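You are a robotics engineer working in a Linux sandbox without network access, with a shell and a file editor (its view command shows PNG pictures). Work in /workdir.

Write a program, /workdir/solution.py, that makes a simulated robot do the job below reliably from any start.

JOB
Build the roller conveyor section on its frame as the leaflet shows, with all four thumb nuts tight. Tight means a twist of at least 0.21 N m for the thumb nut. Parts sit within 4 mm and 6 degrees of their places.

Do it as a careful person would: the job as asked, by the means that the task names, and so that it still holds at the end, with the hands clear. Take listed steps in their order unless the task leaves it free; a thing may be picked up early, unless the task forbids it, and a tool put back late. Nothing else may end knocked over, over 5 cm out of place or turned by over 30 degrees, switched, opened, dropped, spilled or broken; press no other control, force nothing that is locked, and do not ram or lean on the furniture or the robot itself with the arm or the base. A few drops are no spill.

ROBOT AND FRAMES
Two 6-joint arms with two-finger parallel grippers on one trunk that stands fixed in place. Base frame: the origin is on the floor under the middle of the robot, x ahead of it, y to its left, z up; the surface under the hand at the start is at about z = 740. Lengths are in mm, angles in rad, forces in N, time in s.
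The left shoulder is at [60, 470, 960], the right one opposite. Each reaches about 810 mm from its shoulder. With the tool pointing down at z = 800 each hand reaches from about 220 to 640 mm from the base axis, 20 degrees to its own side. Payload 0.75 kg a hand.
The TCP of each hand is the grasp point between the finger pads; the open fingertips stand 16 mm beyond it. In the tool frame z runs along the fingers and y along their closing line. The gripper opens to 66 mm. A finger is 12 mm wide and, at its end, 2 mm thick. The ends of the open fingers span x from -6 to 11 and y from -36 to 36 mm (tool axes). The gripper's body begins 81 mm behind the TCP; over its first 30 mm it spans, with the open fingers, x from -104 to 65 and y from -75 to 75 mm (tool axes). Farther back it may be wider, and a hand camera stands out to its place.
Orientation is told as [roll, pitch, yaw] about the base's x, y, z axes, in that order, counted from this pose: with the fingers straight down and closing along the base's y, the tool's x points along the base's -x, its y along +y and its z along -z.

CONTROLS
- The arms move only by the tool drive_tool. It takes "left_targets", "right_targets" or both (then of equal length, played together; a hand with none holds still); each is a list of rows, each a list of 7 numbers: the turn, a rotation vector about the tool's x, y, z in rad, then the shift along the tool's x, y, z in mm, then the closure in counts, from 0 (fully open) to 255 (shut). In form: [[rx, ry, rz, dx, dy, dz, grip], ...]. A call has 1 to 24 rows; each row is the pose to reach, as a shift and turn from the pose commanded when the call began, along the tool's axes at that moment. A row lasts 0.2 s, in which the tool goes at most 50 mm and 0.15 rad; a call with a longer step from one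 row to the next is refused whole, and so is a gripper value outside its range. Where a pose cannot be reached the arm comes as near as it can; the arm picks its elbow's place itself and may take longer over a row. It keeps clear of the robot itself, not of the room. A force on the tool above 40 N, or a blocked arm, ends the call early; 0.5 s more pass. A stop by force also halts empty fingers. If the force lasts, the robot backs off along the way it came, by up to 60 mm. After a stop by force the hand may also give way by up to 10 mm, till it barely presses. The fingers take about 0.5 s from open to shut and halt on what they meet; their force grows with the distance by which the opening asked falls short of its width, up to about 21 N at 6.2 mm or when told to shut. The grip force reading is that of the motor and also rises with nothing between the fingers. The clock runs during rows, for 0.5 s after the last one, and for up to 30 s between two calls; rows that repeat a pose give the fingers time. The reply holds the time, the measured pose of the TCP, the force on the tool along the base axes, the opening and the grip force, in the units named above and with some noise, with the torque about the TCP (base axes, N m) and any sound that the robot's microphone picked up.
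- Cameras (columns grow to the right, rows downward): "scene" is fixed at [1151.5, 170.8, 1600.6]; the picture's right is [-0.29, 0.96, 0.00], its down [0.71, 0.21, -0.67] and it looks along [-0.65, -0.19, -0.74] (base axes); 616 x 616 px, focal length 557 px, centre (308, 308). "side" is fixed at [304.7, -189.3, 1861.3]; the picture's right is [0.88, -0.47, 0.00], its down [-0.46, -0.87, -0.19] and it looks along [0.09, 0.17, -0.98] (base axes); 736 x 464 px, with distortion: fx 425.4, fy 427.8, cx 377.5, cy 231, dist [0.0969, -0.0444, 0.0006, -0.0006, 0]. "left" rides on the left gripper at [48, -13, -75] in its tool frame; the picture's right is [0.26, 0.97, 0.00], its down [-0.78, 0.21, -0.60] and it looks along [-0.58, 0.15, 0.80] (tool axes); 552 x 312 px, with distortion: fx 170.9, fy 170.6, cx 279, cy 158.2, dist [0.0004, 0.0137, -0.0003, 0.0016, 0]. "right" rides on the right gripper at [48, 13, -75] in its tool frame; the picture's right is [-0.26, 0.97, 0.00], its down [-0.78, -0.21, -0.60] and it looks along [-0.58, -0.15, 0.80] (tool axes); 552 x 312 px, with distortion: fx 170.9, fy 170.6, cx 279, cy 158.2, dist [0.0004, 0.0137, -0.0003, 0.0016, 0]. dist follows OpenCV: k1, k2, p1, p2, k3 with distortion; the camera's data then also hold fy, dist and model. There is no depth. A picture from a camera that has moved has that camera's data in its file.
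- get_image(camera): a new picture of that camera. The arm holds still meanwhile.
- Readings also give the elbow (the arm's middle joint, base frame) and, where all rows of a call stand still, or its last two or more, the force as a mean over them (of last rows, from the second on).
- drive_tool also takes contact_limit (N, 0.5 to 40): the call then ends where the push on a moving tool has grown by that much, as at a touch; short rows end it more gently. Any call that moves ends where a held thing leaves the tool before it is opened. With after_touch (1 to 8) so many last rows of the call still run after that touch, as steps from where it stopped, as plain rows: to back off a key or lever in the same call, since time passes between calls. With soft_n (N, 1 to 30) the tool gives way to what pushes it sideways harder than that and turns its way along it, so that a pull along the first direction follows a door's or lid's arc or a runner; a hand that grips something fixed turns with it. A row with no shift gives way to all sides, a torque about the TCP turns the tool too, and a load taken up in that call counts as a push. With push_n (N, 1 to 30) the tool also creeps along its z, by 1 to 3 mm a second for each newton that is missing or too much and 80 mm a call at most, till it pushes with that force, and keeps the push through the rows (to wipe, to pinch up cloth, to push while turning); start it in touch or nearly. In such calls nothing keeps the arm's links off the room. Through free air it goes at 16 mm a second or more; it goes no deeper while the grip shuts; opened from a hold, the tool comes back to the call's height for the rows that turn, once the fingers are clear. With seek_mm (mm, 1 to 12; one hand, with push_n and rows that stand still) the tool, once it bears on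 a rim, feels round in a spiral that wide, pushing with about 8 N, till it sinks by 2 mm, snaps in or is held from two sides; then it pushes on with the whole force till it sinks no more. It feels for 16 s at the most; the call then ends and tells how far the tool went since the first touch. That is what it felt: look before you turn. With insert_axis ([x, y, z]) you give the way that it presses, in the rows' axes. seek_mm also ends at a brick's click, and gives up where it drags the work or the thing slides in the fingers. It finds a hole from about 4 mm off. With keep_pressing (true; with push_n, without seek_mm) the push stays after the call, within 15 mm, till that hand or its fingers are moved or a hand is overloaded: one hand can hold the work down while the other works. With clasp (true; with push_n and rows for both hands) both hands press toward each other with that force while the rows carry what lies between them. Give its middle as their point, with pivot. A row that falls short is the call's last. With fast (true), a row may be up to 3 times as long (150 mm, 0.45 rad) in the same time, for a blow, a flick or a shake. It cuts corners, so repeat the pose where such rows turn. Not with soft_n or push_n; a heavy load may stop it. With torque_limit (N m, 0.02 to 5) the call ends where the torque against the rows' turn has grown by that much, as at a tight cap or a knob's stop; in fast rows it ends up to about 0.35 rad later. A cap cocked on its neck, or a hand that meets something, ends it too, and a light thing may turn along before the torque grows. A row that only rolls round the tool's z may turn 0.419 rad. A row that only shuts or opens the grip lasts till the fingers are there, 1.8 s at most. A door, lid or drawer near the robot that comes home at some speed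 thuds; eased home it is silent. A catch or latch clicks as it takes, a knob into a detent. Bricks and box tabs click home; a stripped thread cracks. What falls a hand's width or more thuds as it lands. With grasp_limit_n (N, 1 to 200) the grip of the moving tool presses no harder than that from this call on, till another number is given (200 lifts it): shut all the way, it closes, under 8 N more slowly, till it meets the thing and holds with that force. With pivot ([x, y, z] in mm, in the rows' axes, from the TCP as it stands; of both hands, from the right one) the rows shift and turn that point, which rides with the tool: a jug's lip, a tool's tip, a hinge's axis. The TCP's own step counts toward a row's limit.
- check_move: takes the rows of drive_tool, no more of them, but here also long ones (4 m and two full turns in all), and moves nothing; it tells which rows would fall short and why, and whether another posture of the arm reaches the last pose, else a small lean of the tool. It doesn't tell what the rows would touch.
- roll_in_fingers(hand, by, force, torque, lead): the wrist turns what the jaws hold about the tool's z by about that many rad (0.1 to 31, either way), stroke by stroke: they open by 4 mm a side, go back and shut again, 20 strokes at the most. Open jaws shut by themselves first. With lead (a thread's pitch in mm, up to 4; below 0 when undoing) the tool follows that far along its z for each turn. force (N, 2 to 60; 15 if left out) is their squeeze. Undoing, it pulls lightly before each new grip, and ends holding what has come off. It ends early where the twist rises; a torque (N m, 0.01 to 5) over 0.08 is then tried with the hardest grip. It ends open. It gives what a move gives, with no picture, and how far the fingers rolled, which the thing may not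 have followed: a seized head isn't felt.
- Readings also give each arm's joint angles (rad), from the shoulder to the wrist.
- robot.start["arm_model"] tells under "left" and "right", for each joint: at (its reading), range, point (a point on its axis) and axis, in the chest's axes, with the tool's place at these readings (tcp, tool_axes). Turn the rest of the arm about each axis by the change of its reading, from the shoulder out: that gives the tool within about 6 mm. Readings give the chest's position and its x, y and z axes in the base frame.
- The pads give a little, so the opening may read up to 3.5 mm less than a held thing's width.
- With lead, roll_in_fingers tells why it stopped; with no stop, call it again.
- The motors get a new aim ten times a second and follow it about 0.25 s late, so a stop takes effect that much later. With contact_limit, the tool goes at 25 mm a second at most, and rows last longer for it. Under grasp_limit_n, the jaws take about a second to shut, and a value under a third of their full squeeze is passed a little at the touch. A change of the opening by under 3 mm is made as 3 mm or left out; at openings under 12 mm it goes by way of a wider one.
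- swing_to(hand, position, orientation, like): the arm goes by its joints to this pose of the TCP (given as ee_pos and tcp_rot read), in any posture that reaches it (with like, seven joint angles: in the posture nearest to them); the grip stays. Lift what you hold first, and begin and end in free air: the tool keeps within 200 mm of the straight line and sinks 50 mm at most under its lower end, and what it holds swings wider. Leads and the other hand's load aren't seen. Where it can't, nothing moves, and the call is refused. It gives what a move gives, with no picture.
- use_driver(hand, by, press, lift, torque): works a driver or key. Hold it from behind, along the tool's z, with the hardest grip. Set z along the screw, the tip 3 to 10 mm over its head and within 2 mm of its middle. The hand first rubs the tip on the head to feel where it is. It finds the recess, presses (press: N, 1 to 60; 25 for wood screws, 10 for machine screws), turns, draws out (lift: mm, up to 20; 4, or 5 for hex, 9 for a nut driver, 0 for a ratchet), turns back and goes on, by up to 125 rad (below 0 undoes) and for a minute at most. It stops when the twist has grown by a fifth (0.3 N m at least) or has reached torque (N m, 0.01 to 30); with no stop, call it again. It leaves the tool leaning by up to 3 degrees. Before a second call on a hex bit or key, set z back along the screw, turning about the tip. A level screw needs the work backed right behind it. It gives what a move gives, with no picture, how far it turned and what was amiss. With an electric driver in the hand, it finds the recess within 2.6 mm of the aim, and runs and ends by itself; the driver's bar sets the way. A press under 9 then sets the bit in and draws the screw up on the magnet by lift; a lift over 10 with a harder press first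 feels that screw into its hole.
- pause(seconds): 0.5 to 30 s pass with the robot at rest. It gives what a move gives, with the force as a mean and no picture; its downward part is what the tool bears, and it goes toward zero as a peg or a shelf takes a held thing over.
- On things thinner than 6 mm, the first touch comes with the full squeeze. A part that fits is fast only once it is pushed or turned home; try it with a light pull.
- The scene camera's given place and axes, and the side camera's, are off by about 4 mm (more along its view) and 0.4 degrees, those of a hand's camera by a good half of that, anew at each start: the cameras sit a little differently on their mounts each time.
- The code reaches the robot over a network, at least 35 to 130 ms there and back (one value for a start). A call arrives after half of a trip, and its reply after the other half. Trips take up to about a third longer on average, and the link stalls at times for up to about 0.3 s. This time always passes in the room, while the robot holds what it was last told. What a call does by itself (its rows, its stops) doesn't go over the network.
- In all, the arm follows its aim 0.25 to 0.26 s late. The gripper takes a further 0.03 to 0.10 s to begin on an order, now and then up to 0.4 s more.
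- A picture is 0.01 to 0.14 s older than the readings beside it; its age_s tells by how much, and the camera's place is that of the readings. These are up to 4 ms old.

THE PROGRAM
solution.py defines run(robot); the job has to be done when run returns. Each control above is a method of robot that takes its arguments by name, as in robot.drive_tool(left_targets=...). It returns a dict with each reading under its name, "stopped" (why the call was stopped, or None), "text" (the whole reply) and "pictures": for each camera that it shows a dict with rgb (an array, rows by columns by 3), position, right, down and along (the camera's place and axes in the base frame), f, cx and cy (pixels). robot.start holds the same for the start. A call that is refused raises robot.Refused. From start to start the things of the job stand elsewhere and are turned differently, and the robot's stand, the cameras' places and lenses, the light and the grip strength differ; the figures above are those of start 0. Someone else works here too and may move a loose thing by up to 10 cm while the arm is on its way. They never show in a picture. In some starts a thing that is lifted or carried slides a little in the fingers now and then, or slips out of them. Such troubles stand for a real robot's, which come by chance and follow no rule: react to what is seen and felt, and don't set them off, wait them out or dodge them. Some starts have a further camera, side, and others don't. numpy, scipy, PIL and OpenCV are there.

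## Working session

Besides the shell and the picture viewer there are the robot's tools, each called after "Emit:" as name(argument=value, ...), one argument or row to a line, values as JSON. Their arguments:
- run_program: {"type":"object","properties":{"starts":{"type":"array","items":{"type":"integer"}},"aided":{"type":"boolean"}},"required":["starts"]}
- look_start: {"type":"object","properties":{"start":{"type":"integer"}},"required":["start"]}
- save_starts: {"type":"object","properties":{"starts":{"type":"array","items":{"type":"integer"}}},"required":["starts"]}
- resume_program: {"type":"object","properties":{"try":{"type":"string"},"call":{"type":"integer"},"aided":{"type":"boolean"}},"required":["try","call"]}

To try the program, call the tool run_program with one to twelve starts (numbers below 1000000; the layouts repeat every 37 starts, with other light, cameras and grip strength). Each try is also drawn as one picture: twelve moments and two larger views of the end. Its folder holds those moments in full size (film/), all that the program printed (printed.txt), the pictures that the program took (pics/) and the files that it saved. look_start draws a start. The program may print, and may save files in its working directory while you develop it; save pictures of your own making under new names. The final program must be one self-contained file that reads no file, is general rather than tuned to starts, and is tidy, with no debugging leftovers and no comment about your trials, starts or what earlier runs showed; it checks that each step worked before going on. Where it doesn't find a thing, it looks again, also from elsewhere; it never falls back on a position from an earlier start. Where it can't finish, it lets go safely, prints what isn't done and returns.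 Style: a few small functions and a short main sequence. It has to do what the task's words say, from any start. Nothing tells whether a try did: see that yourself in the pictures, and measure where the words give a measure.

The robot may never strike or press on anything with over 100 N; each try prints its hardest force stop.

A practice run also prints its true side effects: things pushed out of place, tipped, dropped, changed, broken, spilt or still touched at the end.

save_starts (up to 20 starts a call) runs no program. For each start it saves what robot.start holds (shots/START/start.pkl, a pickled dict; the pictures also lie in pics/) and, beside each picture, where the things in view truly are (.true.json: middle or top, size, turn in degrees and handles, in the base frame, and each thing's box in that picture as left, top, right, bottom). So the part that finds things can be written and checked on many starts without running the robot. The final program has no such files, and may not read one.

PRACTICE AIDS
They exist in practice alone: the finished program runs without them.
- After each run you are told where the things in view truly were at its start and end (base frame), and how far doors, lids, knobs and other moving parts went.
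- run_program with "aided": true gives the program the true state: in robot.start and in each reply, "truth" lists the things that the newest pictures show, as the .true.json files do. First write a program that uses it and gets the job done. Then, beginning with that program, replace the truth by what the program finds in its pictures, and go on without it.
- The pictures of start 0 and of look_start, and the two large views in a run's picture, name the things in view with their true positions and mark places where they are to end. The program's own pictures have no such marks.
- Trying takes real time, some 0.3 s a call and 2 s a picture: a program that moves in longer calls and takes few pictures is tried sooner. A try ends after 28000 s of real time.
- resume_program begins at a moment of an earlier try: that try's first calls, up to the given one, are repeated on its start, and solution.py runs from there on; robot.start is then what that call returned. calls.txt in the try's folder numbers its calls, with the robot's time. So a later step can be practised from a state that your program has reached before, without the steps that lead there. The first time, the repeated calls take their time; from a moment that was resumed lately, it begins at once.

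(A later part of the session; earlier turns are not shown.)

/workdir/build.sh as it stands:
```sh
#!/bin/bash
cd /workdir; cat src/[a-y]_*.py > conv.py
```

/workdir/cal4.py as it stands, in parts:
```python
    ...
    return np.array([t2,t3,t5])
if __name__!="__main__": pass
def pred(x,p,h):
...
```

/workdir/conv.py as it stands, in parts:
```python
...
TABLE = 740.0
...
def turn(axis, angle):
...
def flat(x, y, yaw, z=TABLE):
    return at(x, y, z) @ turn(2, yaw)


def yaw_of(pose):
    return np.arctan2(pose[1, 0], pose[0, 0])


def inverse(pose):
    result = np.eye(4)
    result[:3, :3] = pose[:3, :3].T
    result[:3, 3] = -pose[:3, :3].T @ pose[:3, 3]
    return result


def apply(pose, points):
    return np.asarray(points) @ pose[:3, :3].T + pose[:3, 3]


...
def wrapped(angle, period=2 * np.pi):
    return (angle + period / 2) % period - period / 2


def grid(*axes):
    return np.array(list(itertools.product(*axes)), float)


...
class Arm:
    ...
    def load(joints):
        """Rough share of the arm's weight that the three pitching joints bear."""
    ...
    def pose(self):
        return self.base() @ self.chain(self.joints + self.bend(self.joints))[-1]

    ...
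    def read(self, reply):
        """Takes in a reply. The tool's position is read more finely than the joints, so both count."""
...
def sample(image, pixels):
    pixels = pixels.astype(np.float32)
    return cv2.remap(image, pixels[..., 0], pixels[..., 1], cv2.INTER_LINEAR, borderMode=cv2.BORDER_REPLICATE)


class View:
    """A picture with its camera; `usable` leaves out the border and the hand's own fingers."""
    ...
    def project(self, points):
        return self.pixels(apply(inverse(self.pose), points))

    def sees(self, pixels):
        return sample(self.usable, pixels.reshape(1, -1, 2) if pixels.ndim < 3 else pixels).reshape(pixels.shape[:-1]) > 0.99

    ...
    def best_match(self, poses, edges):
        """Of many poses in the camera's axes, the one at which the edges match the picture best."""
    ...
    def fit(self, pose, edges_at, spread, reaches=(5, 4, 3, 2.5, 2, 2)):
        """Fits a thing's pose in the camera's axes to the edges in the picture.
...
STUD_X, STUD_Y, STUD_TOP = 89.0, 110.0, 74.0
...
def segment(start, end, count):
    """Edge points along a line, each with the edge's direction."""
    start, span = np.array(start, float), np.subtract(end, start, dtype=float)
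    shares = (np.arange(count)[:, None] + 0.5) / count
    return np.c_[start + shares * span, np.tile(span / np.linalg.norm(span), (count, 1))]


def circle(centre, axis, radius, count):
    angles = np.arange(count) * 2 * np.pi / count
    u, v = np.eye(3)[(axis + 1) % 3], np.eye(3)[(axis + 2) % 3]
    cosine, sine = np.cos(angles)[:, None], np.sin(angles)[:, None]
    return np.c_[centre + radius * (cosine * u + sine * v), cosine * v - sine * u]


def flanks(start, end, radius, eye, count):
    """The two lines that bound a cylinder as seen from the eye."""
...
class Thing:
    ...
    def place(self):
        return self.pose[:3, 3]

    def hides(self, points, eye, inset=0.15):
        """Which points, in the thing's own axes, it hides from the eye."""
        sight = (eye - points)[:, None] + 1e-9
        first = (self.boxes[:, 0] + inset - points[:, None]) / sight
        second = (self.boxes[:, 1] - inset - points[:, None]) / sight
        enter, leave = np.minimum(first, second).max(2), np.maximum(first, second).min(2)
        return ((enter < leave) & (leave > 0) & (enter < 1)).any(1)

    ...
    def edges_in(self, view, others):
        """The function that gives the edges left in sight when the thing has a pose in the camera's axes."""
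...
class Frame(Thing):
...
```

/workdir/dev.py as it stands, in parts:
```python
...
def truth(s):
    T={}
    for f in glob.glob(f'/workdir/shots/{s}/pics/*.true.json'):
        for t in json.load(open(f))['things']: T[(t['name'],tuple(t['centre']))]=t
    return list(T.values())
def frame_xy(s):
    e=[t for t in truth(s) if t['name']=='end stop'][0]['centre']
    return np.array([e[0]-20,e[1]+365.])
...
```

Emit:
run_program(
  starts=[28,25,31,12,102,47,58,145],
)

```text
start 28: the program ran to its end; ended at 105 s after 59 calls; force stops 0; side effects: none; picture: runs/013_start28/film.png
truly, at the start (base frame, mm): steel roller middle [393.0, 345.0, 761.0], turned 0.0 degrees; steel roller middle [501.0, 345.0, 761.0], turned 180.0 degrees; steel roller middle [549.0, 345.0, 761.0], turned 0.0 degrees; brake roller middle [445.0, 345.0, 761.0], turned 0.0 degrees; steel roller middle [653.0, 345.0, 761.0], turned 0.0 degrees; brake roller middle [601.0, 345.0, 761.0], turned 0.0 degrees; end stop middle [570.0, -315.0, 789.0], turned -90.0 degrees; guide bar middle [493.0, -407.0, 748.0], turned 21.0 degrees; guide bar middle [474.0, -216.0, 748.0], turned 165.0 degrees; thumb nut middle [411.0, 476.0, 748.0], turned -145.0 degrees; thumb nut middle [376.0, -114.0, 748.0], turned -76.0 degrees; thumb nut middle [410.0, -52.0, 748.0], turned -13.0 degrees; thumb nut middle [352.0, 65.0, 748.0], turned 96.0 degrees; conveyor frame middle [550.0, 50.0, 777.0], turned -90.0 degrees
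truly, at the end (base frame, mm): steel roller middle [393.0, 345.0, 761.0], turned 0.0 degrees; steel roller middle [501.0, 345.0, 761.0], turned 180.0 degrees; steel roller middle [549.0, 345.0, 761.0], turned 0.0 degrees; brake roller middle [445.0, 345.0, 761.0], turned 0.0 degrees; steel roller middle [653.0, 345.0, 761.0], turned 0.0 degrees; brake roller middle [601.0, 345.0, 761.0], turned 0.0 degrees; end stop middle [570.0, -315.0, 789.0], turned -90.0 degrees; guide bar middle [493.0, -407.0, 748.0], turned 21.0 degrees; guide bar middle [474.0, -216.0, 748.0], turned 165.0 degrees; thumb nut middle [411.0, 476.0, 748.0], turned -145.0 degrees; thumb nut middle [376.0, -114.0, 748.0], turned -76.0 degrees; thumb nut middle [410.0, -52.0, 748.0], turned -13.0 degrees; thumb nut middle [352.0, 65.0, 748.0], turned 96.0 degrees
scene [552.02  43.64 743.97] -0.004894373673399225 0.9722675367047309 596 0.89699716
[544.15  51.44 740.  ] minfrac 0.861198738170347 minw 0.8703225670486752

start 25: the program ran to its end; ended at 104 s after 58 calls; force stops 0; side effects: none; picture: runs/013_start25/film.png
truly, at the start (base frame, mm): steel roller middle [393.0, 395.0, 761.0], turned 0.0 degrees; steel roller middle [501.0, 395.0, 761.0], turned 180.0 degrees; steel roller middle [549.0, 395.0, 761.0], turned 0.0 degrees; brake roller middle [445.0, 395.0, 761.0], turned 0.0 degrees; steel roller middle [653.0, 395.0, 761.0], turned 0.0 degrees; brake roller middle [601.0, 395.0, 761.0], turned 0.0 degrees; end stop middle [570.0, -265.0, 789.0], turned -90.0 degrees; guide bar middle [561.0, -148.0, 748.0], turned -10.0 degrees; guide bar middle [509.0, -354.0, 748.0], turned 8.0 degrees; thumb nut middle [378.0, 248.0, 748.0], turned -144.0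 degrees; thumb nut middle [350.0, 169.0, 748.0], turned 8.0 degrees; thumb nut middle [353.0, -57.0, 748.0], turned -44.0 degrees; thumb nut middle [352.0, 48.0, 748.0], turned 19.0 degrees; conveyor frame middle [550.0, 100.0, 777.0], turned -90.0 degrees
truly, at the end (base frame, mm): steel roller middle [393.0, 395.0, 761.0], turned 0.0 degrees; steel roller middle [501.0, 395.0, 761.0], turned 180.0 degrees; steel roller middle [549.0, 395.0, 761.0], turned 0.0 degrees; brake roller middle [445.0, 395.0, 761.0], turned 0.0 degrees; steel roller middle [653.0, 395.0, 761.0], turned 0.0 degrees; brake roller middle [601.0, 395.0, 761.0], turned 0.0 degrees; end stop middle [570.0, -265.0, 789.0], turned -90.0 degrees; guide bar middle [561.0, -148.0, 748.0], turned -10.0 degrees; guide bar middle [509.0, -354.0, 748.0], turned 8.0 degrees; thumb nut middle [378.0, 248.0, 748.0], turned -144.0 degrees; thumb nut middle [350.0, 169.0, 748.0], turned 8.0 degrees; thumb nut middle [353.0, -57.0, 748.0], turned -44.0 degrees; thumb nut middle [352.0, 48.0, 748.0], turned 19.0 degrees
scene [547.46 107.   734.41] 0.0029648261495612634 0.75748031496063 481 1.01088716
[549.27 104.26 740.  ] minfrac 0.7547826086956522 minw 0.7289619132656014

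start 31: the program ran to its end; ended at 104 s after 58 calls; force stops 0; side effects: none; picture: runs/013_start31/film.png
truly, at the start (base frame, mm): steel roller middle [343.0, 395.0, 761.0], turned 0.0 degrees; steel roller middle [451.0, 395.0, 761.0], turned 180.0 degrees; steel roller middle [499.0, 395.0, 761.0], turned 0.0 degrees; brake roller middle [395.0, 395.0, 761.0], turned 0.0 degrees; steel roller middle [603.0, 395.0, 761.0], turned 0.0 degrees; brake roller middle [551.0, 395.0, 761.0], turned 0.0 degrees; end stop middle [520.0, -265.0, 789.0], turned -90.0 degrees; guide bar middle [418.0, -136.0, 748.0], turned 177.0 degrees; guide bar middle [420.0, -201.0, 748.0], turned -3.0 degrees; thumb nut middle [310.0, 153.0, 748.0], turned 135.0 degrees; thumb nut middle [638.0, 63.0, 748.0], turned -89.0 degrees; thumb nut middle [359.0, -7.0, 748.0], turned -49.0 degrees; thumb nut middle [292.0, -79.0, 748.0], turned 164.0 degrees; conveyor frame middle [500.0, 100.0, 777.0], turned -90.0 degrees
truly, at the end (base frame, mm): steel roller middle [343.0, 395.0, 761.0], turned 0.0 degrees; steel roller middle [451.0, 395.0, 761.0], turned 180.0 degrees; steel roller middle [499.0, 395.0, 761.0], turned 0.0 degrees; brake roller middle [395.0, 395.0, 761.0], turned 0.0 degrees; steel roller middle [603.0, 395.0, 761.0], turned 0.0 degrees; brake roller middle [551.0, 395.0, 761.0], turned 0.0 degrees; end stop middle [520.0, -265.0, 789.0], turned -90.0 degrees; guide bar middle [418.0, -136.0, 748.0], turned 177.0 degrees; guide bar middle [420.0, -201.0, 748.0], turned -3.0 degrees; thumb nut middle [310.0, 153.0, 748.0], turned 135.0 degrees; thumb nut middle [638.0, 63.0, 748.0], turned -89.0 degrees; thumb nut middle [359.0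, -7.0, 748.0], turned -49.0 degrees; thumb nut middle [292.0, -79.0, 748.0], turned 164.0 degrees
scene [506.71  92.51 737.01] -0.005451541232056671 0.9806451612903225 608 0.97573263
[505.43 103.55 740.  ] minfrac 0.8156862745098039 minw 0.47496263060382726

start 12: the program ran to its end; ended at 103 s after 58 calls; force stops 0; side effects: none; picture: runs/013_start12/film.png
truly, at the start (base frame, mm): steel roller middle [343.0, 345.0, 761.0], turned 0.0 degrees; steel roller middle [451.0, 345.0, 761.0], turned 180.0 degrees; steel roller middle [499.0, 345.0, 761.0], turned 0.0 degrees; brake roller middle [395.0, 345.0, 761.0], turned 0.0 degrees; steel roller middle [603.0, 345.0, 761.0], turned 0.0 degrees; brake roller middle [551.0, 345.0, 761.0], turned 0.0 degrees; end stop middle [520.0, -315.0, 789.0], turned -90.0 degrees; guide bar middle [421.0, -179.0, 748.0], turned 10.0 degrees; guide bar middle [477.0, -275.0, 748.0], turned 179.0 degrees; thumb nut middle [361.0, 94.0, 748.0], turned 112.0 degrees; thumb nut middle [298.0, 107.0, 748.0], turned -121.0 degrees; thumb nut middle [343.0, 28.0, 748.0], turned -88.0 degrees; thumb nut middle [417.0, -334.0, 748.0], turned 72.0 degrees; conveyor frame middle [500.0, 50.0, 777.0], turned -90.0 degrees
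truly, at the end (base frame, mm): steel roller middle [343.0, 345.0, 761.0], turned 0.0 degrees; steel roller middle [451.0, 345.0, 761.0], turned 180.0 degrees; steel roller middle [499.0, 345.0, 761.0], turned 0.0 degrees; brake roller middle [395.0, 345.0, 761.0], turned 0.0 degrees; steel roller middle [603.0, 345.0, 761.0], turned 0.0 degrees; brake roller middle [551.0, 345.0, 761.0], turned 0.0 degrees; end stop middle [520.0, -315.0, 789.0], turned -90.0 degrees; guide bar middle [421.0, -179.0, 748.0], turned 10.0 degrees; guide bar middle [477.0, -275.0, 748.0], turned 179.0 degrees; thumb nut middle [361.0, 94.0, 748.0], turned 112.0 degrees; thumb nut middle [298.0, 107.0, 748.0], turned -121.0 degrees; thumb nut middle [343.0, 28.0, 748.0], turned -88.0 degrees; thumb nut middle [417.0, -334.0, 748.0], turned 72.0 degrees
scene [503.87  55.53 751.25] -0.0011775394671479503 0.9854368932038835 609 0.9311891999999999
[501.22  51.61 740.  ] minfrac 0.8229571984435797 minw 0.7955718264659087

start 102: the program ran to its end; ended at 106 s after 58 calls; force stops 0; side effects: none; picture: runs/013_start102/film.png
truly, at the start (base frame, mm): steel roller middle [393.0, 345.0, 761.0], turned 0.0 degrees; steel roller middle [501.0, 345.0, 761.0], turned 180.0 degrees; steel roller middle [549.0, 345.0, 761.0], turned 0.0 degrees; brake roller middle [445.0, 345.0, 761.0], turned 0.0 degrees; steel roller middle [653.0, 345.0, 761.0], turned 0.0 degrees; brake roller middle [601.0, 345.0, 761.0], turned 0.0 degrees; end stop middle [570.0, -315.0, 789.0], turned -90.0 degrees; guide bar middle [492.0, -407.0, 748.0], turned 21.0 degrees; guide bar middle [474.0, -216.0, 748.0], turned 165.0 degrees; thumb nut middle [411.0, 476.0, 748.0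], turned -145.0 degrees; thumb nut middle [376.0, -114.0, 748.0], turned -76.0 degrees; thumb nut middle [410.0, -52.0, 748.0], turned -13.0 degrees; thumb nut middle [352.0, 65.0, 748.0], turned 96.0 degrees; conveyor frame middle [550.0, 50.0, 777.0], turned -90.0 degrees
truly, at the end (base frame, mm): steel roller middle [393.0, 345.0, 761.0], turned 0.0 degrees; steel roller middle [501.0, 345.0, 761.0], turned 180.0 degrees; steel roller middle [549.0, 345.0, 761.0], turned 0.0 degrees; brake roller middle [445.0, 345.0, 761.0], turned 0.0 degrees; steel roller middle [653.0, 345.0, 761.0], turned 0.0 degrees; brake roller middle [601.0, 345.0, 761.0], turned 0.0 degrees; end stop middle [570.0, -315.0, 789.0], turned -90.0 degrees; guide bar middle [492.0, -407.0, 748.0], turned 21.0 degrees; guide bar middle [474.0, -216.0, 748.0], turned 165.0 degrees; thumb nut middle [411.0, 476.0, 748.0], turned -145.0 degrees; thumb nut middle [376.0, -114.0, 748.0], turned -76.0 degrees; thumb nut middle [410.0, -52.0, 748.0], turned -13.0 degrees; thumb nut middle [352.0, 65.0, 748.0], turned 96.0 degrees
scene [553.64  48.31 749.37] 0.003554966765469253 0.9144634525660964 588 0.9308226499999999
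[544.49  51.29 740.  ] minfrac 0.8042105263157895 minw 0.7207394399978452

start 47: the program ran to its end; ended at 106 s after 58 calls; force stops 0; side effects: none; picture: runs/013_start47/film.png
truly, at the start (base frame, mm): steel roller middle [293.0, 395.0, 761.0], turned 0.0 degrees; steel roller middle [401.0, 395.0, 761.0], turned 180.0 degrees; steel roller middle [449.0, 395.0, 761.0], turned 0.0 degrees; brake roller middle [345.0, 395.0, 761.0], turned 0.0 degrees; steel roller middle [553.0, 395.0, 761.0], turned 0.0 degrees; brake roller middle [501.0, 395.0, 761.0], turned 0.0 degrees; end stop middle [470.0, -265.0, 789.0], turned -90.0 degrees; guide bar middle [483.0, -393.0, 748.0], turned -154.0 degrees; guide bar middle [429.0, -184.0, 748.0], turned -4.0 degrees; thumb nut middle [594.0, 146.0, 748.0], turned -176.0 degrees; thumb nut middle [296.0, 49.0, 748.0], turned 87.0 degrees; thumb nut middle [301.0, 175.0, 748.0], turned 5.0 degrees; thumb nut middle [341.0, -121.0, 748.0], turned -74.0 degrees; conveyor frame middle [450.0, 100.0, 777.0], turned -90.0 degrees; conveyor leaflet middle [739.0, 124.0, 873.0], turned -86.0 degrees
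truly, at the end (base frame, mm): steel roller middle [293.0, 395.0, 761.0], turned 0.0 degrees; steel roller middle [401.0, 395.0, 761.0], turned 180.0 degrees; steel roller middle [449.0, 395.0, 761.0], turned 0.0 degrees; brake roller middle [345.0, 395.0, 761.0], turned 0.0 degrees; steel roller middle [553.0, 395.0, 761.0], turned 0.0 degrees; brake roller middle [501.0, 395.0, 761.0], turned 0.0 degrees; end stop middle [470.0, -265.0, 789.0], turned -90.0 degrees; guide bar middle [483.0, -393.0, 748.0], turned -154.0 degrees; guide bar middle [429.0, -184.0, 748.0], turned -4.0 degrees; thumb nut middle [594.0, 146.0, 748.0], turned -176.0 degrees; thumb nut middle [296.0, 49.0, 748.0], turned 87.0 degrees; thumb nut middle [301.0, 175.0, 748.0], turned 5.0 degrees; thumb nut middle [341.0, -121.0, 748.0], turned -74.0 degrees
scene [444.4   96.27 734.  ] -0.0006867721769989721 0.6656 416 0.8877609399999999
[450.15  99.47 740.  ] minfrac 0.7875243664717348 minw 0.8419001859620311

start 58: the program ran to its end; ended at 108 s after 58 calls; force stops 0; side effects: none; picture: runs/013_start58/film.png
truly, at the start (base frame, mm): steel roller middle [443.0, 245.0, 761.0], turned 0.0 degrees; steel roller middle [551.0, 245.0, 761.0], turned 180.0 degrees; steel roller middle [599.0, 245.0, 761.0], turned 0.0 degrees; brake roller middle [495.0, 245.0, 761.0], turned 0.0 degrees; steel roller middle [703.0, 245.0, 761.0], turned 0.0 degrees; brake roller middle [651.0, 245.0, 761.0], turned 0.0 degrees; end stop middle [620.0, -415.0, 789.0], turned -90.0 degrees; guide bar middle [601.0, -275.0, 748.0], turned -1.0 degrees; guide bar middle [620.0, -353.0, 748.0], turned 4.0 degrees; thumb nut middle [373.0, -210.0, 748.0], turned 38.0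 degrees; thumb nut middle [438.0, 117.0, 748.0], turned -100.0 degrees; thumb nut middle [398.0, -19.0, 748.0], turned -35.0 degrees; thumb nut middle [412.0, -93.0, 748.0], turned -12.0 degrees; conveyor frame middle [600.0, -50.0, 777.0], turned -90.0 degrees
truly, at the end (base frame, mm): steel roller middle [443.0, 245.0, 761.0], turned 0.0 degrees; steel roller middle [551.0, 245.0, 761.0], turned 180.0 degrees; steel roller middle [599.0, 245.0, 761.0], turned 0.0 degrees; brake roller middle [495.0, 245.0, 761.0], turned 0.0 degrees; steel roller middle [703.0, 245.0, 761.0], turned 0.0 degrees; brake roller middle [651.0, 245.0, 761.0], turned 0.0 degrees; end stop middle [620.0, -415.0, 789.0], turned -90.0 degrees; guide bar middle [601.0, -275.0, 748.0], turned -1.0 degrees; guide bar middle [620.0, -353.0, 748.0], turned 4.0 degrees; thumb nut middle [373.0, -210.0, 748.0], turned 38.0 degrees; thumb nut middle [438.0, 117.0, 748.0], turned -100.0 degrees; thumb nut middle [398.0, -19.0, 748.0], turned -35.0 degrees; thumb nut middle [412.0, -93.0, 748.0], turned -12.0 degrees
scene [445.91 -88.62 736.57] 0.004661844398366547 0.23417721518987342 148 0.941987029
[390.06 -85.15 740.  ] minfrac 0.26 minw 0.8190276364257383

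start 145: the program ran to its end; ended at 104 s after 57 calls; force stops 0; side effects: none; picture: runs/013_start145/film.png
truly, at the start (base frame, mm): steel roller middle [343.0, 295.0, 761.0], turned 0.0 degrees; steel roller middle [451.0, 295.0, 761.0], turned 180.0 degrees; steel roller middle [499.0, 295.0, 761.0], turned 0.0 degrees; brake roller middle [395.0, 295.0, 761.0], turned 0.0 degrees; steel roller middle [603.0, 295.0, 761.0], turned 0.0 degrees; brake roller middle [551.0, 295.0, 761.0], turned 0.0 degrees; end stop middle [520.0, -365.0, 789.0], turned -90.0 degrees; guide bar middle [487.0, -228.0, 748.0], turned 0.0 degrees; guide bar middle [504.0, -307.0, 748.0], turned -8.0 degrees; thumb nut middle [342.0, -58.0, 748.0], turned 9.0 degrees; thumb nut middle [335.0, -111.0, 748.0], turned -178.0 degrees; thumb nut middle [357.0, 56.0, 748.0], turned 47.0 degrees; thumb nut middle [642.0, -94.0, 748.0], turned -94.0 degrees; conveyor frame middle [500.0, 0.0, 777.0], turned -90.0 degrees; conveyor leaflet middle [787.0, 44.0, 873.0], turned -92.0 degrees
truly, at the end (base frame, mm): steel roller middle [343.0, 295.0, 761.0], turned 0.0 degrees; steel roller middle [451.0, 295.0, 761.0], turned 180.0 degrees; steel roller middle [499.0, 295.0, 761.0], turned 0.0 degrees; brake roller middle [395.0, 295.0, 761.0], turned 0.0 degrees; steel roller middle [603.0, 295.0, 761.0], turned 0.0 degrees; brake roller middle [551.0, 295.0, 761.0], turned 0.0 degrees; end stop middle [520.0, -365.0, 789.0], turned -90.0 degrees; guide bar middle [487.0, -228.0, 748.0], turned 0.0 degrees; guide bar middle [504.0, -307.0, 748.0], turned -8.0 degrees; thumb nut middle [342.0, -58.0, 748.0], turned 9.0 degrees; thumb nut middle [335.0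, -111.0, 748.0], turned -178.0 degrees; thumb nut middle [357.0, 56.0, 748.0], turned 47.0 degrees; thumb nut middle [642.0, -94.0, 748.0], turned -94.0 degrees
scene [497.1    1.28 747.18] 0.00273714509651764 0.9725806451612903 603 0.9494888689999998
[503.22  -2.32 740.  ] minfrac 0.8657718120805369 minw 0.8549790323687917
```

```bash
cd /workdir; python3 - <<'E'
import pickle,numpy as np,cv2
ims=[pickle.load(open(f'runs/013_start{s}/log.pkl','rb'))['scene']['rgb'] for s in(58,47,25)]
cv2.imwrite('v/g.png',cv2.resize(np.hstack(ims)[:,:,::-1],None,fx=.7,fy=.7,interpolation=cv2.INTER_AREA))
E
```

```text
(no output)
```

View /workdir/v/g.png

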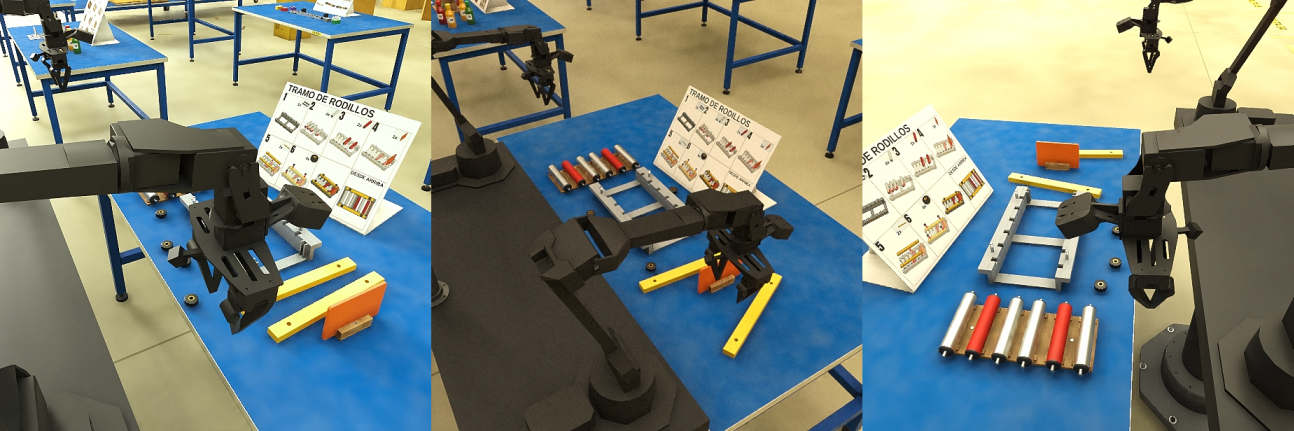

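```bash
cd /workdir; cat >> src/d_things.py <<'E'

def box_edges(size, gap):
    """The twelve edges of a box, left off within `gap` of its corners."""
    edges = []
    for axis, (a, b) in itertools.product(range(3), grid([-0.5, 0.5], [-0.5, 0.5])):
        if size[axis] > 2 * gap:
            middle = np.roll([0, a, b], axis) * size
            span = np.eye(3)[axis] * (size[axis] / 2 - gap)
            edges.append(segment(middle - span, middle + span, int(np.sqrt(size[axis]) * 2)))
    return np.vstack(edges)


def contrast(first, second):
    return (first - second) / (first + second + 20)


def is_table(r, g, b):
    return contrast(b, r) > 0.25


class Part(Thing):
    """A part to be fitted. It has its origin in its middle, and the fingers close along its y axis."""
    size = None
    spins = [np.eye(4), turn(2, np.pi)]       # turns that leave it looking the same

    def __init__(self, pose):
        super().__init__(pose)
        self.boxes = np.array([[-self.size / 2, self.size / 2]])

    @classmethod
    def footprint(cls, x, y):
        """Weights for a map of its colour, seen from above: plus on the part, minus beside it and past its ends."""
        (length, width), x, y = cls.size[:2] / 2, abs(x), abs(y)
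        inside = (x < length - 3) & (y < cls.core)
        beside = (x < length) & (abs(y - width - 10) < 4)
        beyond = (abs(x - length - 7) < 4) & (y < cls.core)
        return inside / inside.sum() - 0.5 * beside / beside.sum() - 0.25 * beyond / beyond.sum()


class Roller(Part):
    size = np.array([138.0, 30, 30])
    rest, heights, core = 21.0, [21], 9
    spins = [spin @ turn(0, roll) for spin in Part.spins for roll in np.radians(np.arange(-30, 31, 3))]

    def edges(self, eye):
        edges = [flanks([-62, 0, 0], [62, 0, 0], 15, eye, 20)]
        for s in (-1, 1):
            rim = circle([s * 66.5, 0, 0], 0, 15, 28)
            pin = np.vstack([flanks([s * 72, 0, 0], [s * 80, 0, 0], 3.1, eye, 5), circle([s * 81, 0, 0], 0, 3.1, 8)])
            if s * eye[0] < 69:
                share = (s * 69 - pin[:, :1]) / (eye[0] - pin[:, :1])
                pin = pin[np.linalg.norm(pin[:, 1:3] + share * (eye[1:] - pin[:, 1:3]), axis=1) > 16]
            edges += [rim[rim[:, 1:3] @ eye[1:] > 15 ** 2], pin]
        return np.vstack(edges)

    def skin(self, eye):
        return segment([-55, 0, 0], [55, 0, 0], 23)[:, :3] + 15 * np.r_[0, eye[1:]] / np.linalg.norm(eye[1:])

    def distance(self, points):
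        local = apply(inverse(self.pose), points)
        beyond = np.c_[abs(local[:, 0]) - 69, np.hypot(local[:, 1], local[:, 2]) - 15]
        return np.linalg.norm(np.maximum(beyond, 0), axis=1) + np.minimum(beyond.max(1), 0)


class SteelRoller(Roller):
    name = 'steel roller'

    @staticmethod
    def colour(r, g, b):
        return (abs(contrast(r, b)) < 0.2) & (abs(contrast(r, g)) < 0.1) & (g > 70)


class BrakeRoller(Roller):
    name = 'brake roller'

    @staticmethod
    def colour(r, g, b):
        return (contrast(r, g) > 0.3) & (contrast(g, b) < 0.2)


class EndStop(Part):
    name = 'end stop'
    size = np.array([141.0, 6, 88])
    rest, heights, core = 49.0, [35, 60, 86], 2.5
    outline = box_edges(size, 8)

    @staticmethod
    def colour(r, g, b):
        return (contrast(r, g) > 0.1) & (contrast(r, b) > 0.3) & (g > 1.25 * b)

    def edges(self, eye):
        edges = self.outline[self.outline[:, 2] > -30]
        return edges[~self.hides(edges[:, :3], eye)]

    def skin(self, eye):
        return grid(np.linspace(-60, 60, 9), [3 * np.sign(eye[1])], [5, 20, 35])


class Bar(Part):
    name = 'guide bar'
    size = np.array([300.0, 30, 16])
    rest, heights, core = 8.0, [3, 14], 11
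    outline = np.vstack([box_edges(size, 2)] + [circle([x, 0, 8], 2, 5, 16) for x in (-STUD_Y, STUD_Y)])

    @staticmethod
    def colour(r, g, b):
        return (contrast(g, b) > 0.12) & (contrast(r, g) < 0.18) & (g > 60)

    def edges(self, eye):
        return self.outline[~self.hides(self.outline[:, :3], eye)]

    def skin(self, eye):
        return grid(np.linspace(-140, 140, 15), [-9, 9], [8])


class Nut(Part):
    name = 'thumb nut'
    size = np.array([30.0, 30, 17])
    rest, heights = 8.5, [16]
    spins = [turn(2, yaw) for yaw in np.arange(24) * np.pi / 12]

    @staticmethod
    def colour(r, g, b):
        return (abs(contrast(r, b)) < 0.25) & (g < 125)

    @classmethod
    def footprint(cls, x, y):
        inside, around = abs(np.hypot(x, y) - 11) < 2, abs(np.hypot(x, y) - 22) < 3
        return inside / inside.sum() - 0.75 * around / around.sum()

    def edges(self, eye):
        return np.vstack([circle([0, 0, 7.5], 2, 7, 32), circle([0, 0, 7.5], 2, 4, 16), circle([0, 0, 7], 2, 14.4, 24)])

    def skin(self, eye):
        return circle([0, 0, 8], 2, 10.5, 12)[:, :3]

    def distance(self, points):
        local = apply(inverse(self.pose), points)
        beyond = np.c_[abs(local[:, 2]) - 8.5, np.hypot(local[:, 0], local[:, 1]) - 15]
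        return np.linalg.norm(np.maximum(beyond, 0), axis=1) + np.minimum(beyond.max(1), 0)


def finger_section(z, opening):
    """The corners of a finger's cross-section, z along the tool."""
    back = 16 - z
    xs = -1.5 - 0.39 * back, np.interp(z, [-70, -62, -50, -35, 16], [22, 30, 30, 20, 8])
    ys = opening / 2 + 0.07 * back, opening / 2 + np.interp(back, [0, 56, 76], [1.8, 28, 33])
    return grid(xs, ys, [z])


def hand_points(opening, side):
    """Points on the outside of a hand, in the tool's axes."""
    finger = np.vstack([finger_section(z, opening) for z in (16, 12, 8, 4, 0, -4, -8, -13, -19, -26, -35, -45, -55, -65)])
    finger = np.vstack([finger, (finger[1::4] + finger[3::4]) / 2])
    body = [grid([-33, 22], np.linspace(-75, 75, 11), [-70, -110]), grid([37, 60], np.array([-25, 0]) * side, [-63, -88]),
            grid([-104, -80, -56], [-35, 0, 35], [-81]), grid([-104, 50], [-45, 0, 45], [-130, -170])]
    return np.vstack([finger, finger * [1, -1, 1]] + body)


def mask_fingers(view, tool, opening):
    levels, mask = np.linspace(16.5, -68, 14), np.zeros(view.usable.shape, np.uint8)
    for upper, lower, s in ((a, b, s) for a, b in zip(levels, levels[1:]) for s in (-1, 1)):
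        corners = np.vstack([finger_section(z, opening) for z in (upper, lower)]) * [1, s, 1]
        cv2.fillConvexPoly(mask, cv2.convexHull(view.project(apply(tool, corners)).clip(-9999, 9999).astype(np.int32)), 1)
    view.usable *= cv2.dilate(mask, np.ones((9, 9))) == 0

E
cat > src/e0_find.py <<'E'

# ---------------------------------------------------------------- finding things

def search_frame(view, frame, others, within):
    """The frame's pose in the camera's axes, searched for over the table top."""
    to_camera = inverse(view.pose)
    shifts = np.arange(-within, within + 1, 6)
    edges = frame.edges_in(view, others)(to_camera @ frame.pose)
    turned = [to_camera @ frame.pose @ turn(2, yaw) for yaw in np.arange(-0.2, 0.21, 0.04)]
    poses = np.repeat(turned, len(shifts) ** 2, axis=0)
    poses[:, :3, 3] += np.tile(grid(shifts, shifts, [0]) @ to_camera[:3, :3].T, (len(turned), 1))
    return view.best_match(poses, edges)


def colour_share(view, part, others):
    """Share of the part's skin in sight that has its colour, and share of the skin that is in sight."""
    eye = view.pose[:3, 3]
    skin = apply(part.pose, part.skin(apply(inverse(part.pose), eye)))
    pixels = view.project(skin)
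    seen = view.sees(pixels)
    for other in others:
        if other is not part:
            seen &= ~other.hides(apply(inverse(other.pose), skin), apply(inverse(other.pose), eye))
    coloured = part.colour(*sample(view.rgb, pixels[None])[0].T)
    return (coloured[seen].mean() if seen.any() else 0.0), seen.mean()


def candidates(view, kind, others):
    """Parts of a kind that the picture's colours suggest on the table top, the likeliest first."""
    cell, eye = (2.0 if kind is Nut else 3.0), view.pose[:3, 3]
    span = np.arange(-450, 450, cell)
    xs, ys = np.meshgrid(eye[0] + span, eye[1] + span, indexing='ij')
    coloured, seen = kind.colour(*np.moveaxis(view.rgb, 2, 0)).astype(np.float32), 1
    chart = 1
    for height in kind.heights:
        pixels = view.project(np.dstack([xs, ys, np.full_like(xs, TABLE + height)]))
        chart, seen = np.minimum(chart, sample(coloured, pixels)), seen & view.sees(pixels)
    chart = np.where(seen, chart, 0.4).astype(np.float32)
    radius = int((kind.size[0] / 2 + 14) / cell)
    u, v = np.mgrid[-radius:radius + 1, -radius:radius + 1] * cell
    yaws = [0] if kind is Nut else np.arange(0, np.pi, 16 / kind.size[0])
    scores = np.array([cv2.filter2D(chart, -1, kind.footprint(u * np.cos(a) + v * np.sin(a), v * np.cos(a) - u * np.sin(a)))
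                       for a in yaws])
    best, found = scores.max(0), []
    peaks = np.argwhere((best > 0.55) & (best == cv2.dilate(best, np.ones((7, 7)))))
    for i, j in sorted(peaks, key=lambda peak: -best[tuple(peak)])[:40]:
        part = kind(flat(xs[i, j], ys[i, j], yaws[scores[:, i, j].argmax()], TABLE + kind.rest))
        part.score = best[i, j]
        if all(other.distance(part.place[None])[0] > 8 for other in found):
            found.append(part)
    return found

E
./build.sh; cat > dt.py <<'E'
from conv import *
import pickle,time,sys,dev,glob
np.set_printoptions(precision=2,suppress=True,linewidth=170)
KINDS=[SteelRoller,BrakeRoller,EndStop,Bar,Nut]
def loadrun(path,s):
    D=pickle.load(open(path,'rb')); F=D['frame']; f=dev.frame_xy(s%37); G=F@inverse(flat(*f,0)); T=[]
    for t in dev.truth(s%37):
        for k in KINDS:
            if k.name==t['name']: T.append(k(G@flat(*t['centre'][:2],np.radians(t['yaw'])+(0 if k in(Bar,Nut) else np.pi/2),740+k.rest)))
    for d in D['log']:
        d['v']=v=View(d['p'],d['C']); mask_fingers(v,d['tool'],d['w'])
    return D['log'],Frame(F),T
def overlay(v,things,k=2,cols=None):
    im=cv2.resize((v.rgb*(.5+.5*v.usable[...,None])+(1-v.usable[...,None])*[0,40,0]).clip(0,255).astype(np.uint8)[:,:,::-1],None,fx=k,fy=k,interpolation=cv2.INTER_CUBIC)
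    for i,t in enumerate(things):
        T=inverse(v.pose)@t.pose; E=t.edges_in(v,things)(T)
        if len(E):
            uv,n,ok=v.outline(T,E)
            for u in uv[ok]: cv2.circle(im,tuple(((u+.5)*k*16-8).astype(int)),14,cols[i] if cols else (255,0,255),-1,cv2.LINE_AA,4)
    return im
RUNS=[(f'runs/013_start{s}/log.pkl',s) for s in(28,25,31,12,102,47,145)]
if __name__=='__main__':
    L,F,T=loadrun(*RUNS[0]); ims=[overlay(L[i]['v'],[F]+T,1.5) for i in(5,6,8,10,17,22)]
    cv2.imwrite('v/g.png',np.vstack([np.hstack(ims[i*2:i*2+2]) for i in range(3)]))
E
python3 dt.py
```

```text
(no output)
```

View /workdir/v/g.png

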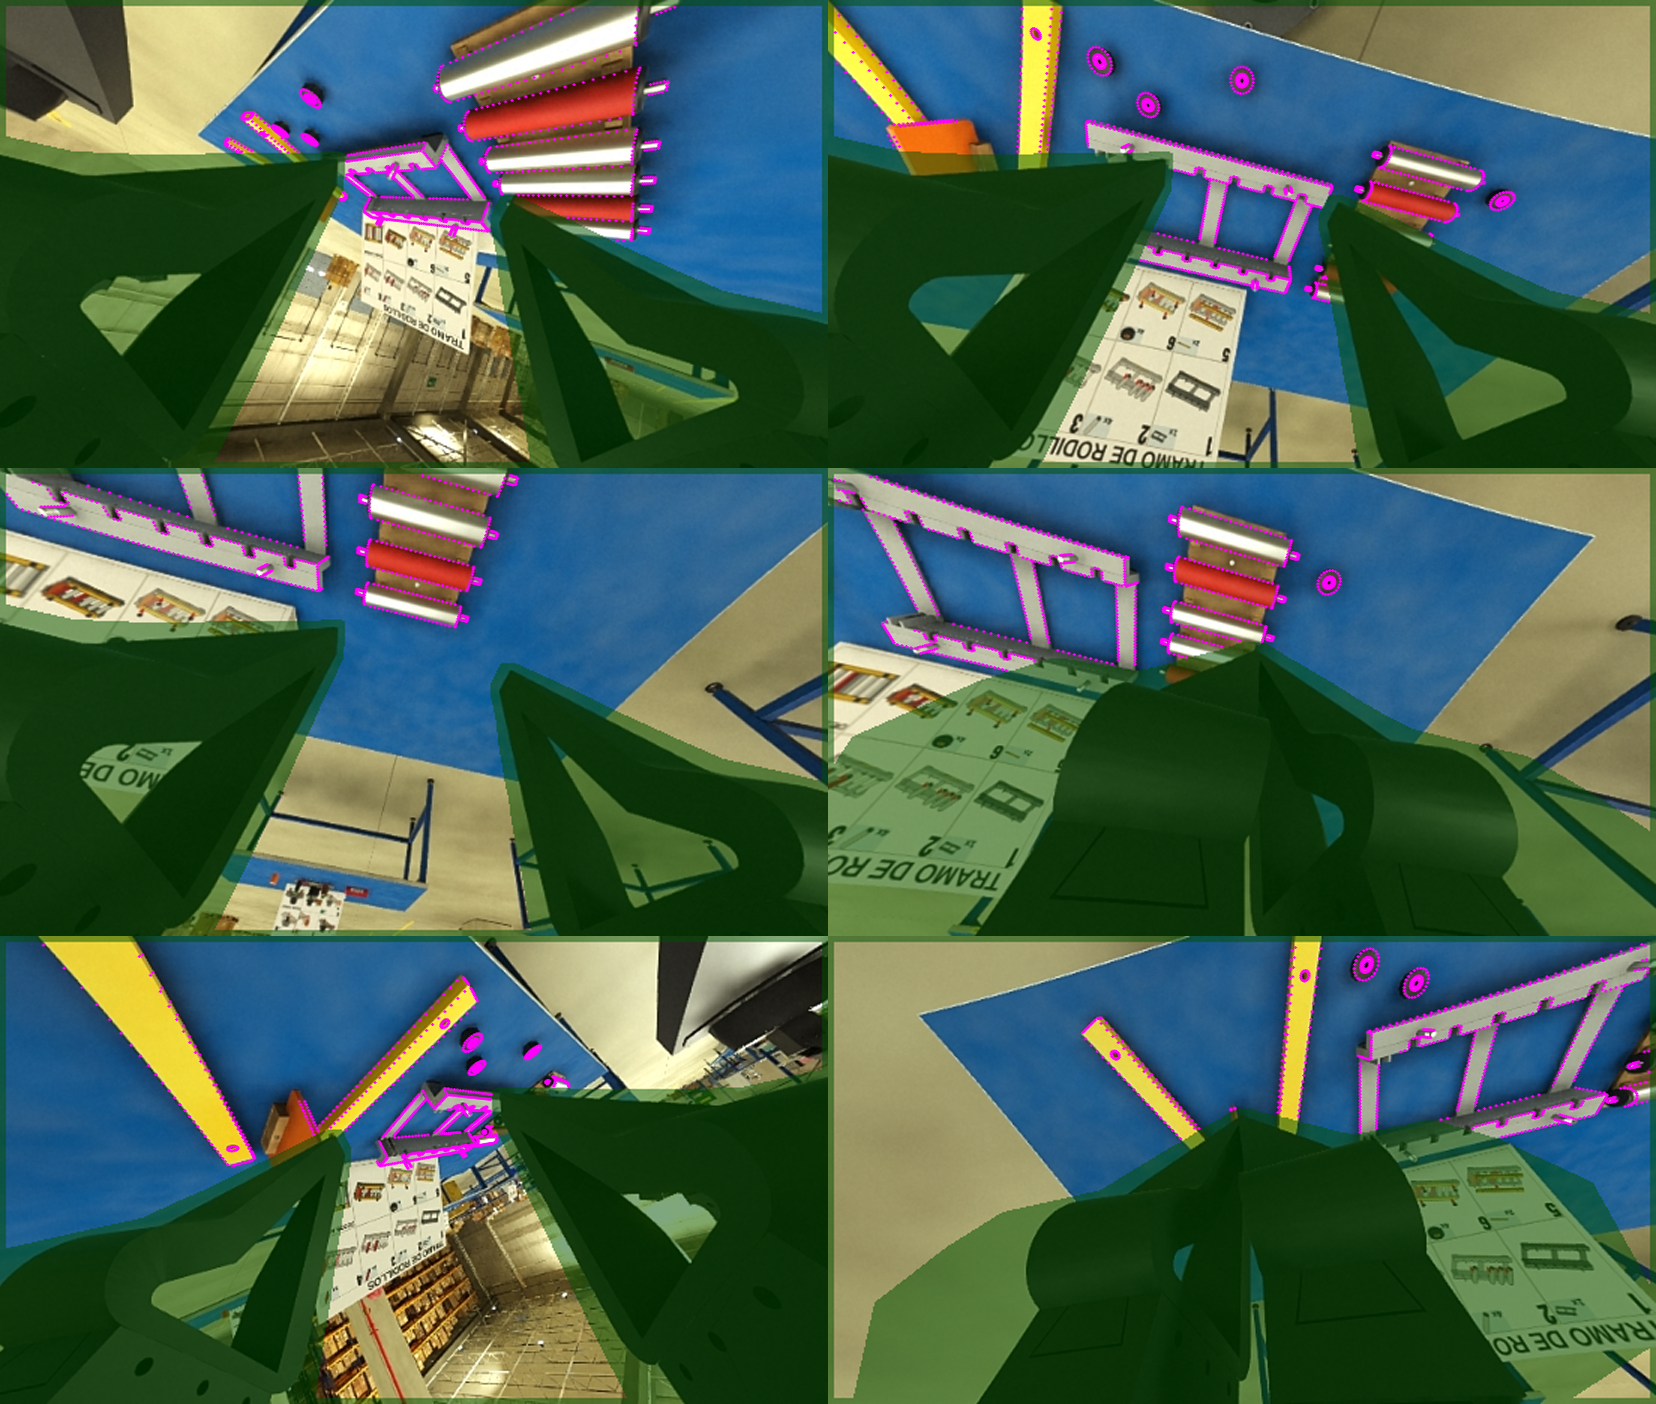

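```bash
cd /workdir; cat > ff.py <<'E'
from dt import *
data=[]
for path,s in RUNS[:4]:
    L,F,T=loadrun(path,s)
    for h in('left','right'):
        o=[d for d in L if d['h']==h and d['w']>60]; dark=np.percentile([d['v'].rgb.max(2) for d in o],70,axis=0)<85
        data.append((o[0]['v'],o[0]['tool'],66,dark,np.ones_like(dark)))
        d=[d for d in L if d['h']==h and d['w']<5][0]; r=d['v'].rgb; data.append((d['v'],d['tool'],0,(r.max(2)<95)&(r[...,2]-r[...,0]<15),np.ones_like(dark)))
Z=np.array([16,0,-20,-38,-48,-56,-64,-70.])
p0=np.r_[-1.5-.39*(16-Z), [8,11,15,20,29,30,28,22], .07*(16-Z), .07*(16-Z), 1.8+.4*(16-Z).clip(0,76), 1.8+.28*(16-Z)].reshape(6,-1)
def mask(p,v,tool,w):
    m=np.zeros(v.usable.shape,np.uint8); P=np.stack([np.c_[p[0],p[2]+w/2,Z],np.c_[p[1],p[3]+w/2,Z],np.c_[p[0],p[4]+w/2,Z],np.c_[p[1],p[5]+w/2,Z]],1)
    for s in(-1,1):
        uv=(v.project(apply(tool,P*[1,s,1])).clip(-9999,9999)*4).astype(np.int32)
        for i in range(len(Z)-1): cv2.fillConvexPoly(m,cv2.convexHull(uv[i:i+2].reshape(-1,2)),1,8,2)
    return m>0
def cost(p):
    c=0
    for v,tool,w,dark,_ in data:
        m=mask(p,v,tool,w)[90:290]; d=dark[90:290]; c+=3*(d&~m).sum()+(m&~d).sum()
    return c/len(data)+.3*((p-p0)**2).sum()
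p=p0.copy(); c=cost(p); print(c)
for st in(3,2,1,1,.5,.5):
    for i in range(6):
        for j in range(len(Z)):
            for sg in(1,-1):
                while True:
                    q=p.copy(); q[i,j]+=sg*st; k=cost(q)
                    if k<c: p,c=q,k
                    else: break
    print(c)
print(Z); print(p.round(1))
ims=[]
for v,tool,w,dark,_ in data[:4]: m=mask(p,v,tool,w); ims.append((v.rgb*.8+m[...,None]*[0,50,0]).astype(np.uint8))
cv2.imwrite('v/g.png',np.vstack([np.hstack(ims[:2]),np.hstack(ims[2:])])[:,:,::-1])
E
python3 ff.py
```

```text
13490.25
9562.6125
8744.9375
8457.5
8324.3125
8085.5375
7976.2625
[ 16.   0. -20. -38. -48. -56. -64. -70.]
[[ -1.   -5.7 -12.5 -18.6 -22.  -20.1 -31.7 -35. ]
 [  8.   13.5  15.5  21.5  28.5  27.   21.   20.5]
 [  0.    1.1   3.    4.3   5.    5.    9.1   6. ]
 [  0.5   3.1   2.5   3.3   5.    8.    7.6   6. ]
 [  1.8   9.2  16.2  23.4  27.4  42.1  32.7  32.7]
 [  2.3   1.8  16.9  19.9  26.2  22.5  24.2  25.9]]
```

View /workdir/v/g.png

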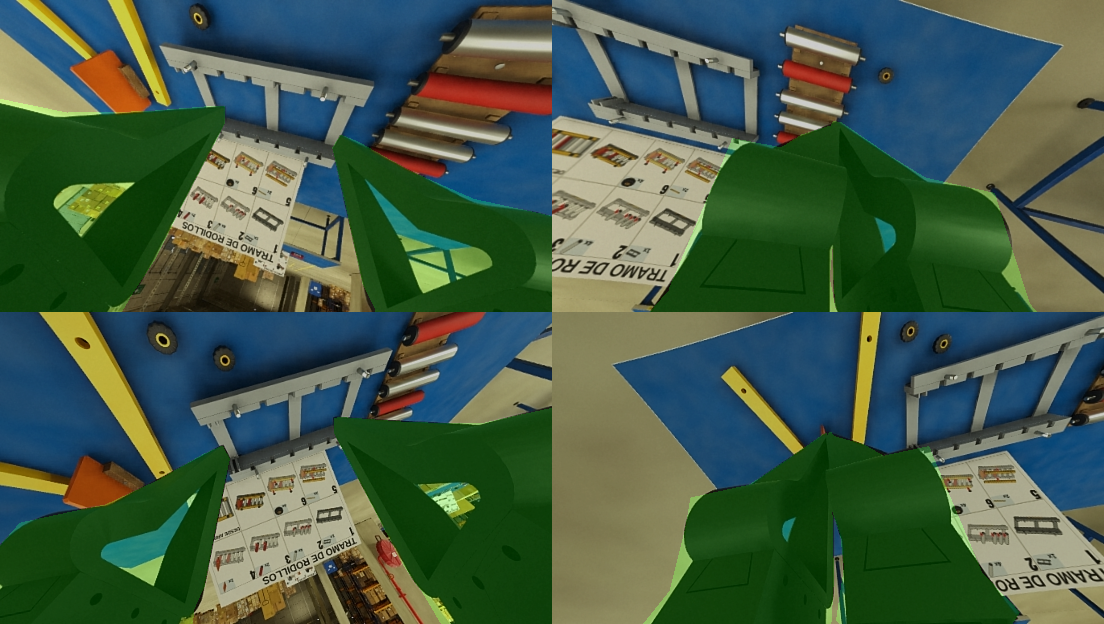

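```bash
cd /workdir; python3 - <<'E'
s=open('src/d_things.py').read()
i=s.index('def finger_section'); j=s.index('def hand_points')
s=s[:i]+'''# A finger's cross-sections: z, least and greatest x, and its inner and outer face beyond half the opening.
FINGER = np.array([[-70, -32, 20.5, 6, 26], [-64, -30, 22, 6, 25], [-56, -27, 27.5, 5.5, 25], [-48, -24, 28.5, 5, 25],
                   [-38, -20, 21.5, 4, 22.5], [-20, -13, 15.5, 2.8, 16.5], [0, -6, 12, 1.5, 8], [16, -1.3, 8, 0.2, 2]])


def finger_section(z, opening):
    low, high, inner, outer = (np.interp(z, FINGER[:, 0], column) for column in FINGER.T[1:])
    return grid([low, high], [opening / 2 + inner, opening / 2 + outer], [z])


'''+s[j:]
s=s.replace("levels, mask = np.linspace(16.5, -68, 14), np.zeros","levels, mask = FINGER[:, 0], np.zeros")
open('src/d_things.py','w').write(s)
E
cat >> src/e0_find.py <<'E'

def refit(view, part, others, spread, reaches=(3, 2.5, 2, 2)):
    """Fits a part to the picture, starting where it is thought to be. Tells how well it is seen there, 0 to 1."""
    seen, _, share, count = view.fit(inverse(view.pose) @ part.pose, part.edges_in(view, others), spread, reaches)
    part.pose = view.pose @ seen
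    coloured, in_sight = colour_share(view, part, others)
    part.dbg = share, count, coloured, in_sight
    return share * coloured

E
./build.sh; cat > dt2.py <<'E'
from dt import *
out=[]
for path,s in RUNS:
    L,F,T=loadrun(path,s); t=time.time()
    for i,d in enumerate(L):
        if d['tag']!='sur': continue
        v=d['v']
        for k in KINDS:
            for c in candidates(v,k,[F]):
                refit(v,c,[F],[1e-3,1e-3,.1,8,8,.5]); tt=min([x for x in T if type(x) is k],key=lambda x:np.linalg.norm(x.place-c.place))
                e=apply(inverse(tt.pose),c.place); ray=c.place-v.pose[:3,3]
                out.append((s,i,k.name,c.score,*c.dbg,np.degrees(np.arccos(-ray[2]/np.linalg.norm(ray))),F.distance(c.place[None])[0],e[0],e[1],np.degrees(wrapped(yaw_of(c.pose)-yaw_of(tt.pose),np.pi)),T.index(tt),c.pose))
    print(s,time.time()-t)
pickle.dump(out,open('dt2.pkl','wb'))
for k in KINDS:
    o=[x for x in out if x[2]==k.name]; a=np.array([x[3:12] for x in o]); good=np.hypot(a[:,6+0+0+0+1],a[:,6+0+0+0+0+0+1])<1e9; good=np.hypot(a[:,7],a[:,7])<1e9
    a=np.array([x[3:13] for x in o]); good=np.hypot(a[:,7],a[:,8])<8
    print(k.name,good.sum(),(~good).sum(),'score share count colour sight angle fdist ex ey eyaw')
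    print(np.percentile(a[good],[2,10,50,90,98],axis=0))
    if (~good).any(): print('bad',np.percentile(a[~good],[10,50,90,100],axis=0))
E
python3 dt2.py
```

```text
Traceback (most recent call last):
  File "/workdir/dt2.py", line 9, in <module>
    for c in candidates(v,k,[F]):
             ^^^^^^^^^^
NameError: name 'candidates' is not defined
```

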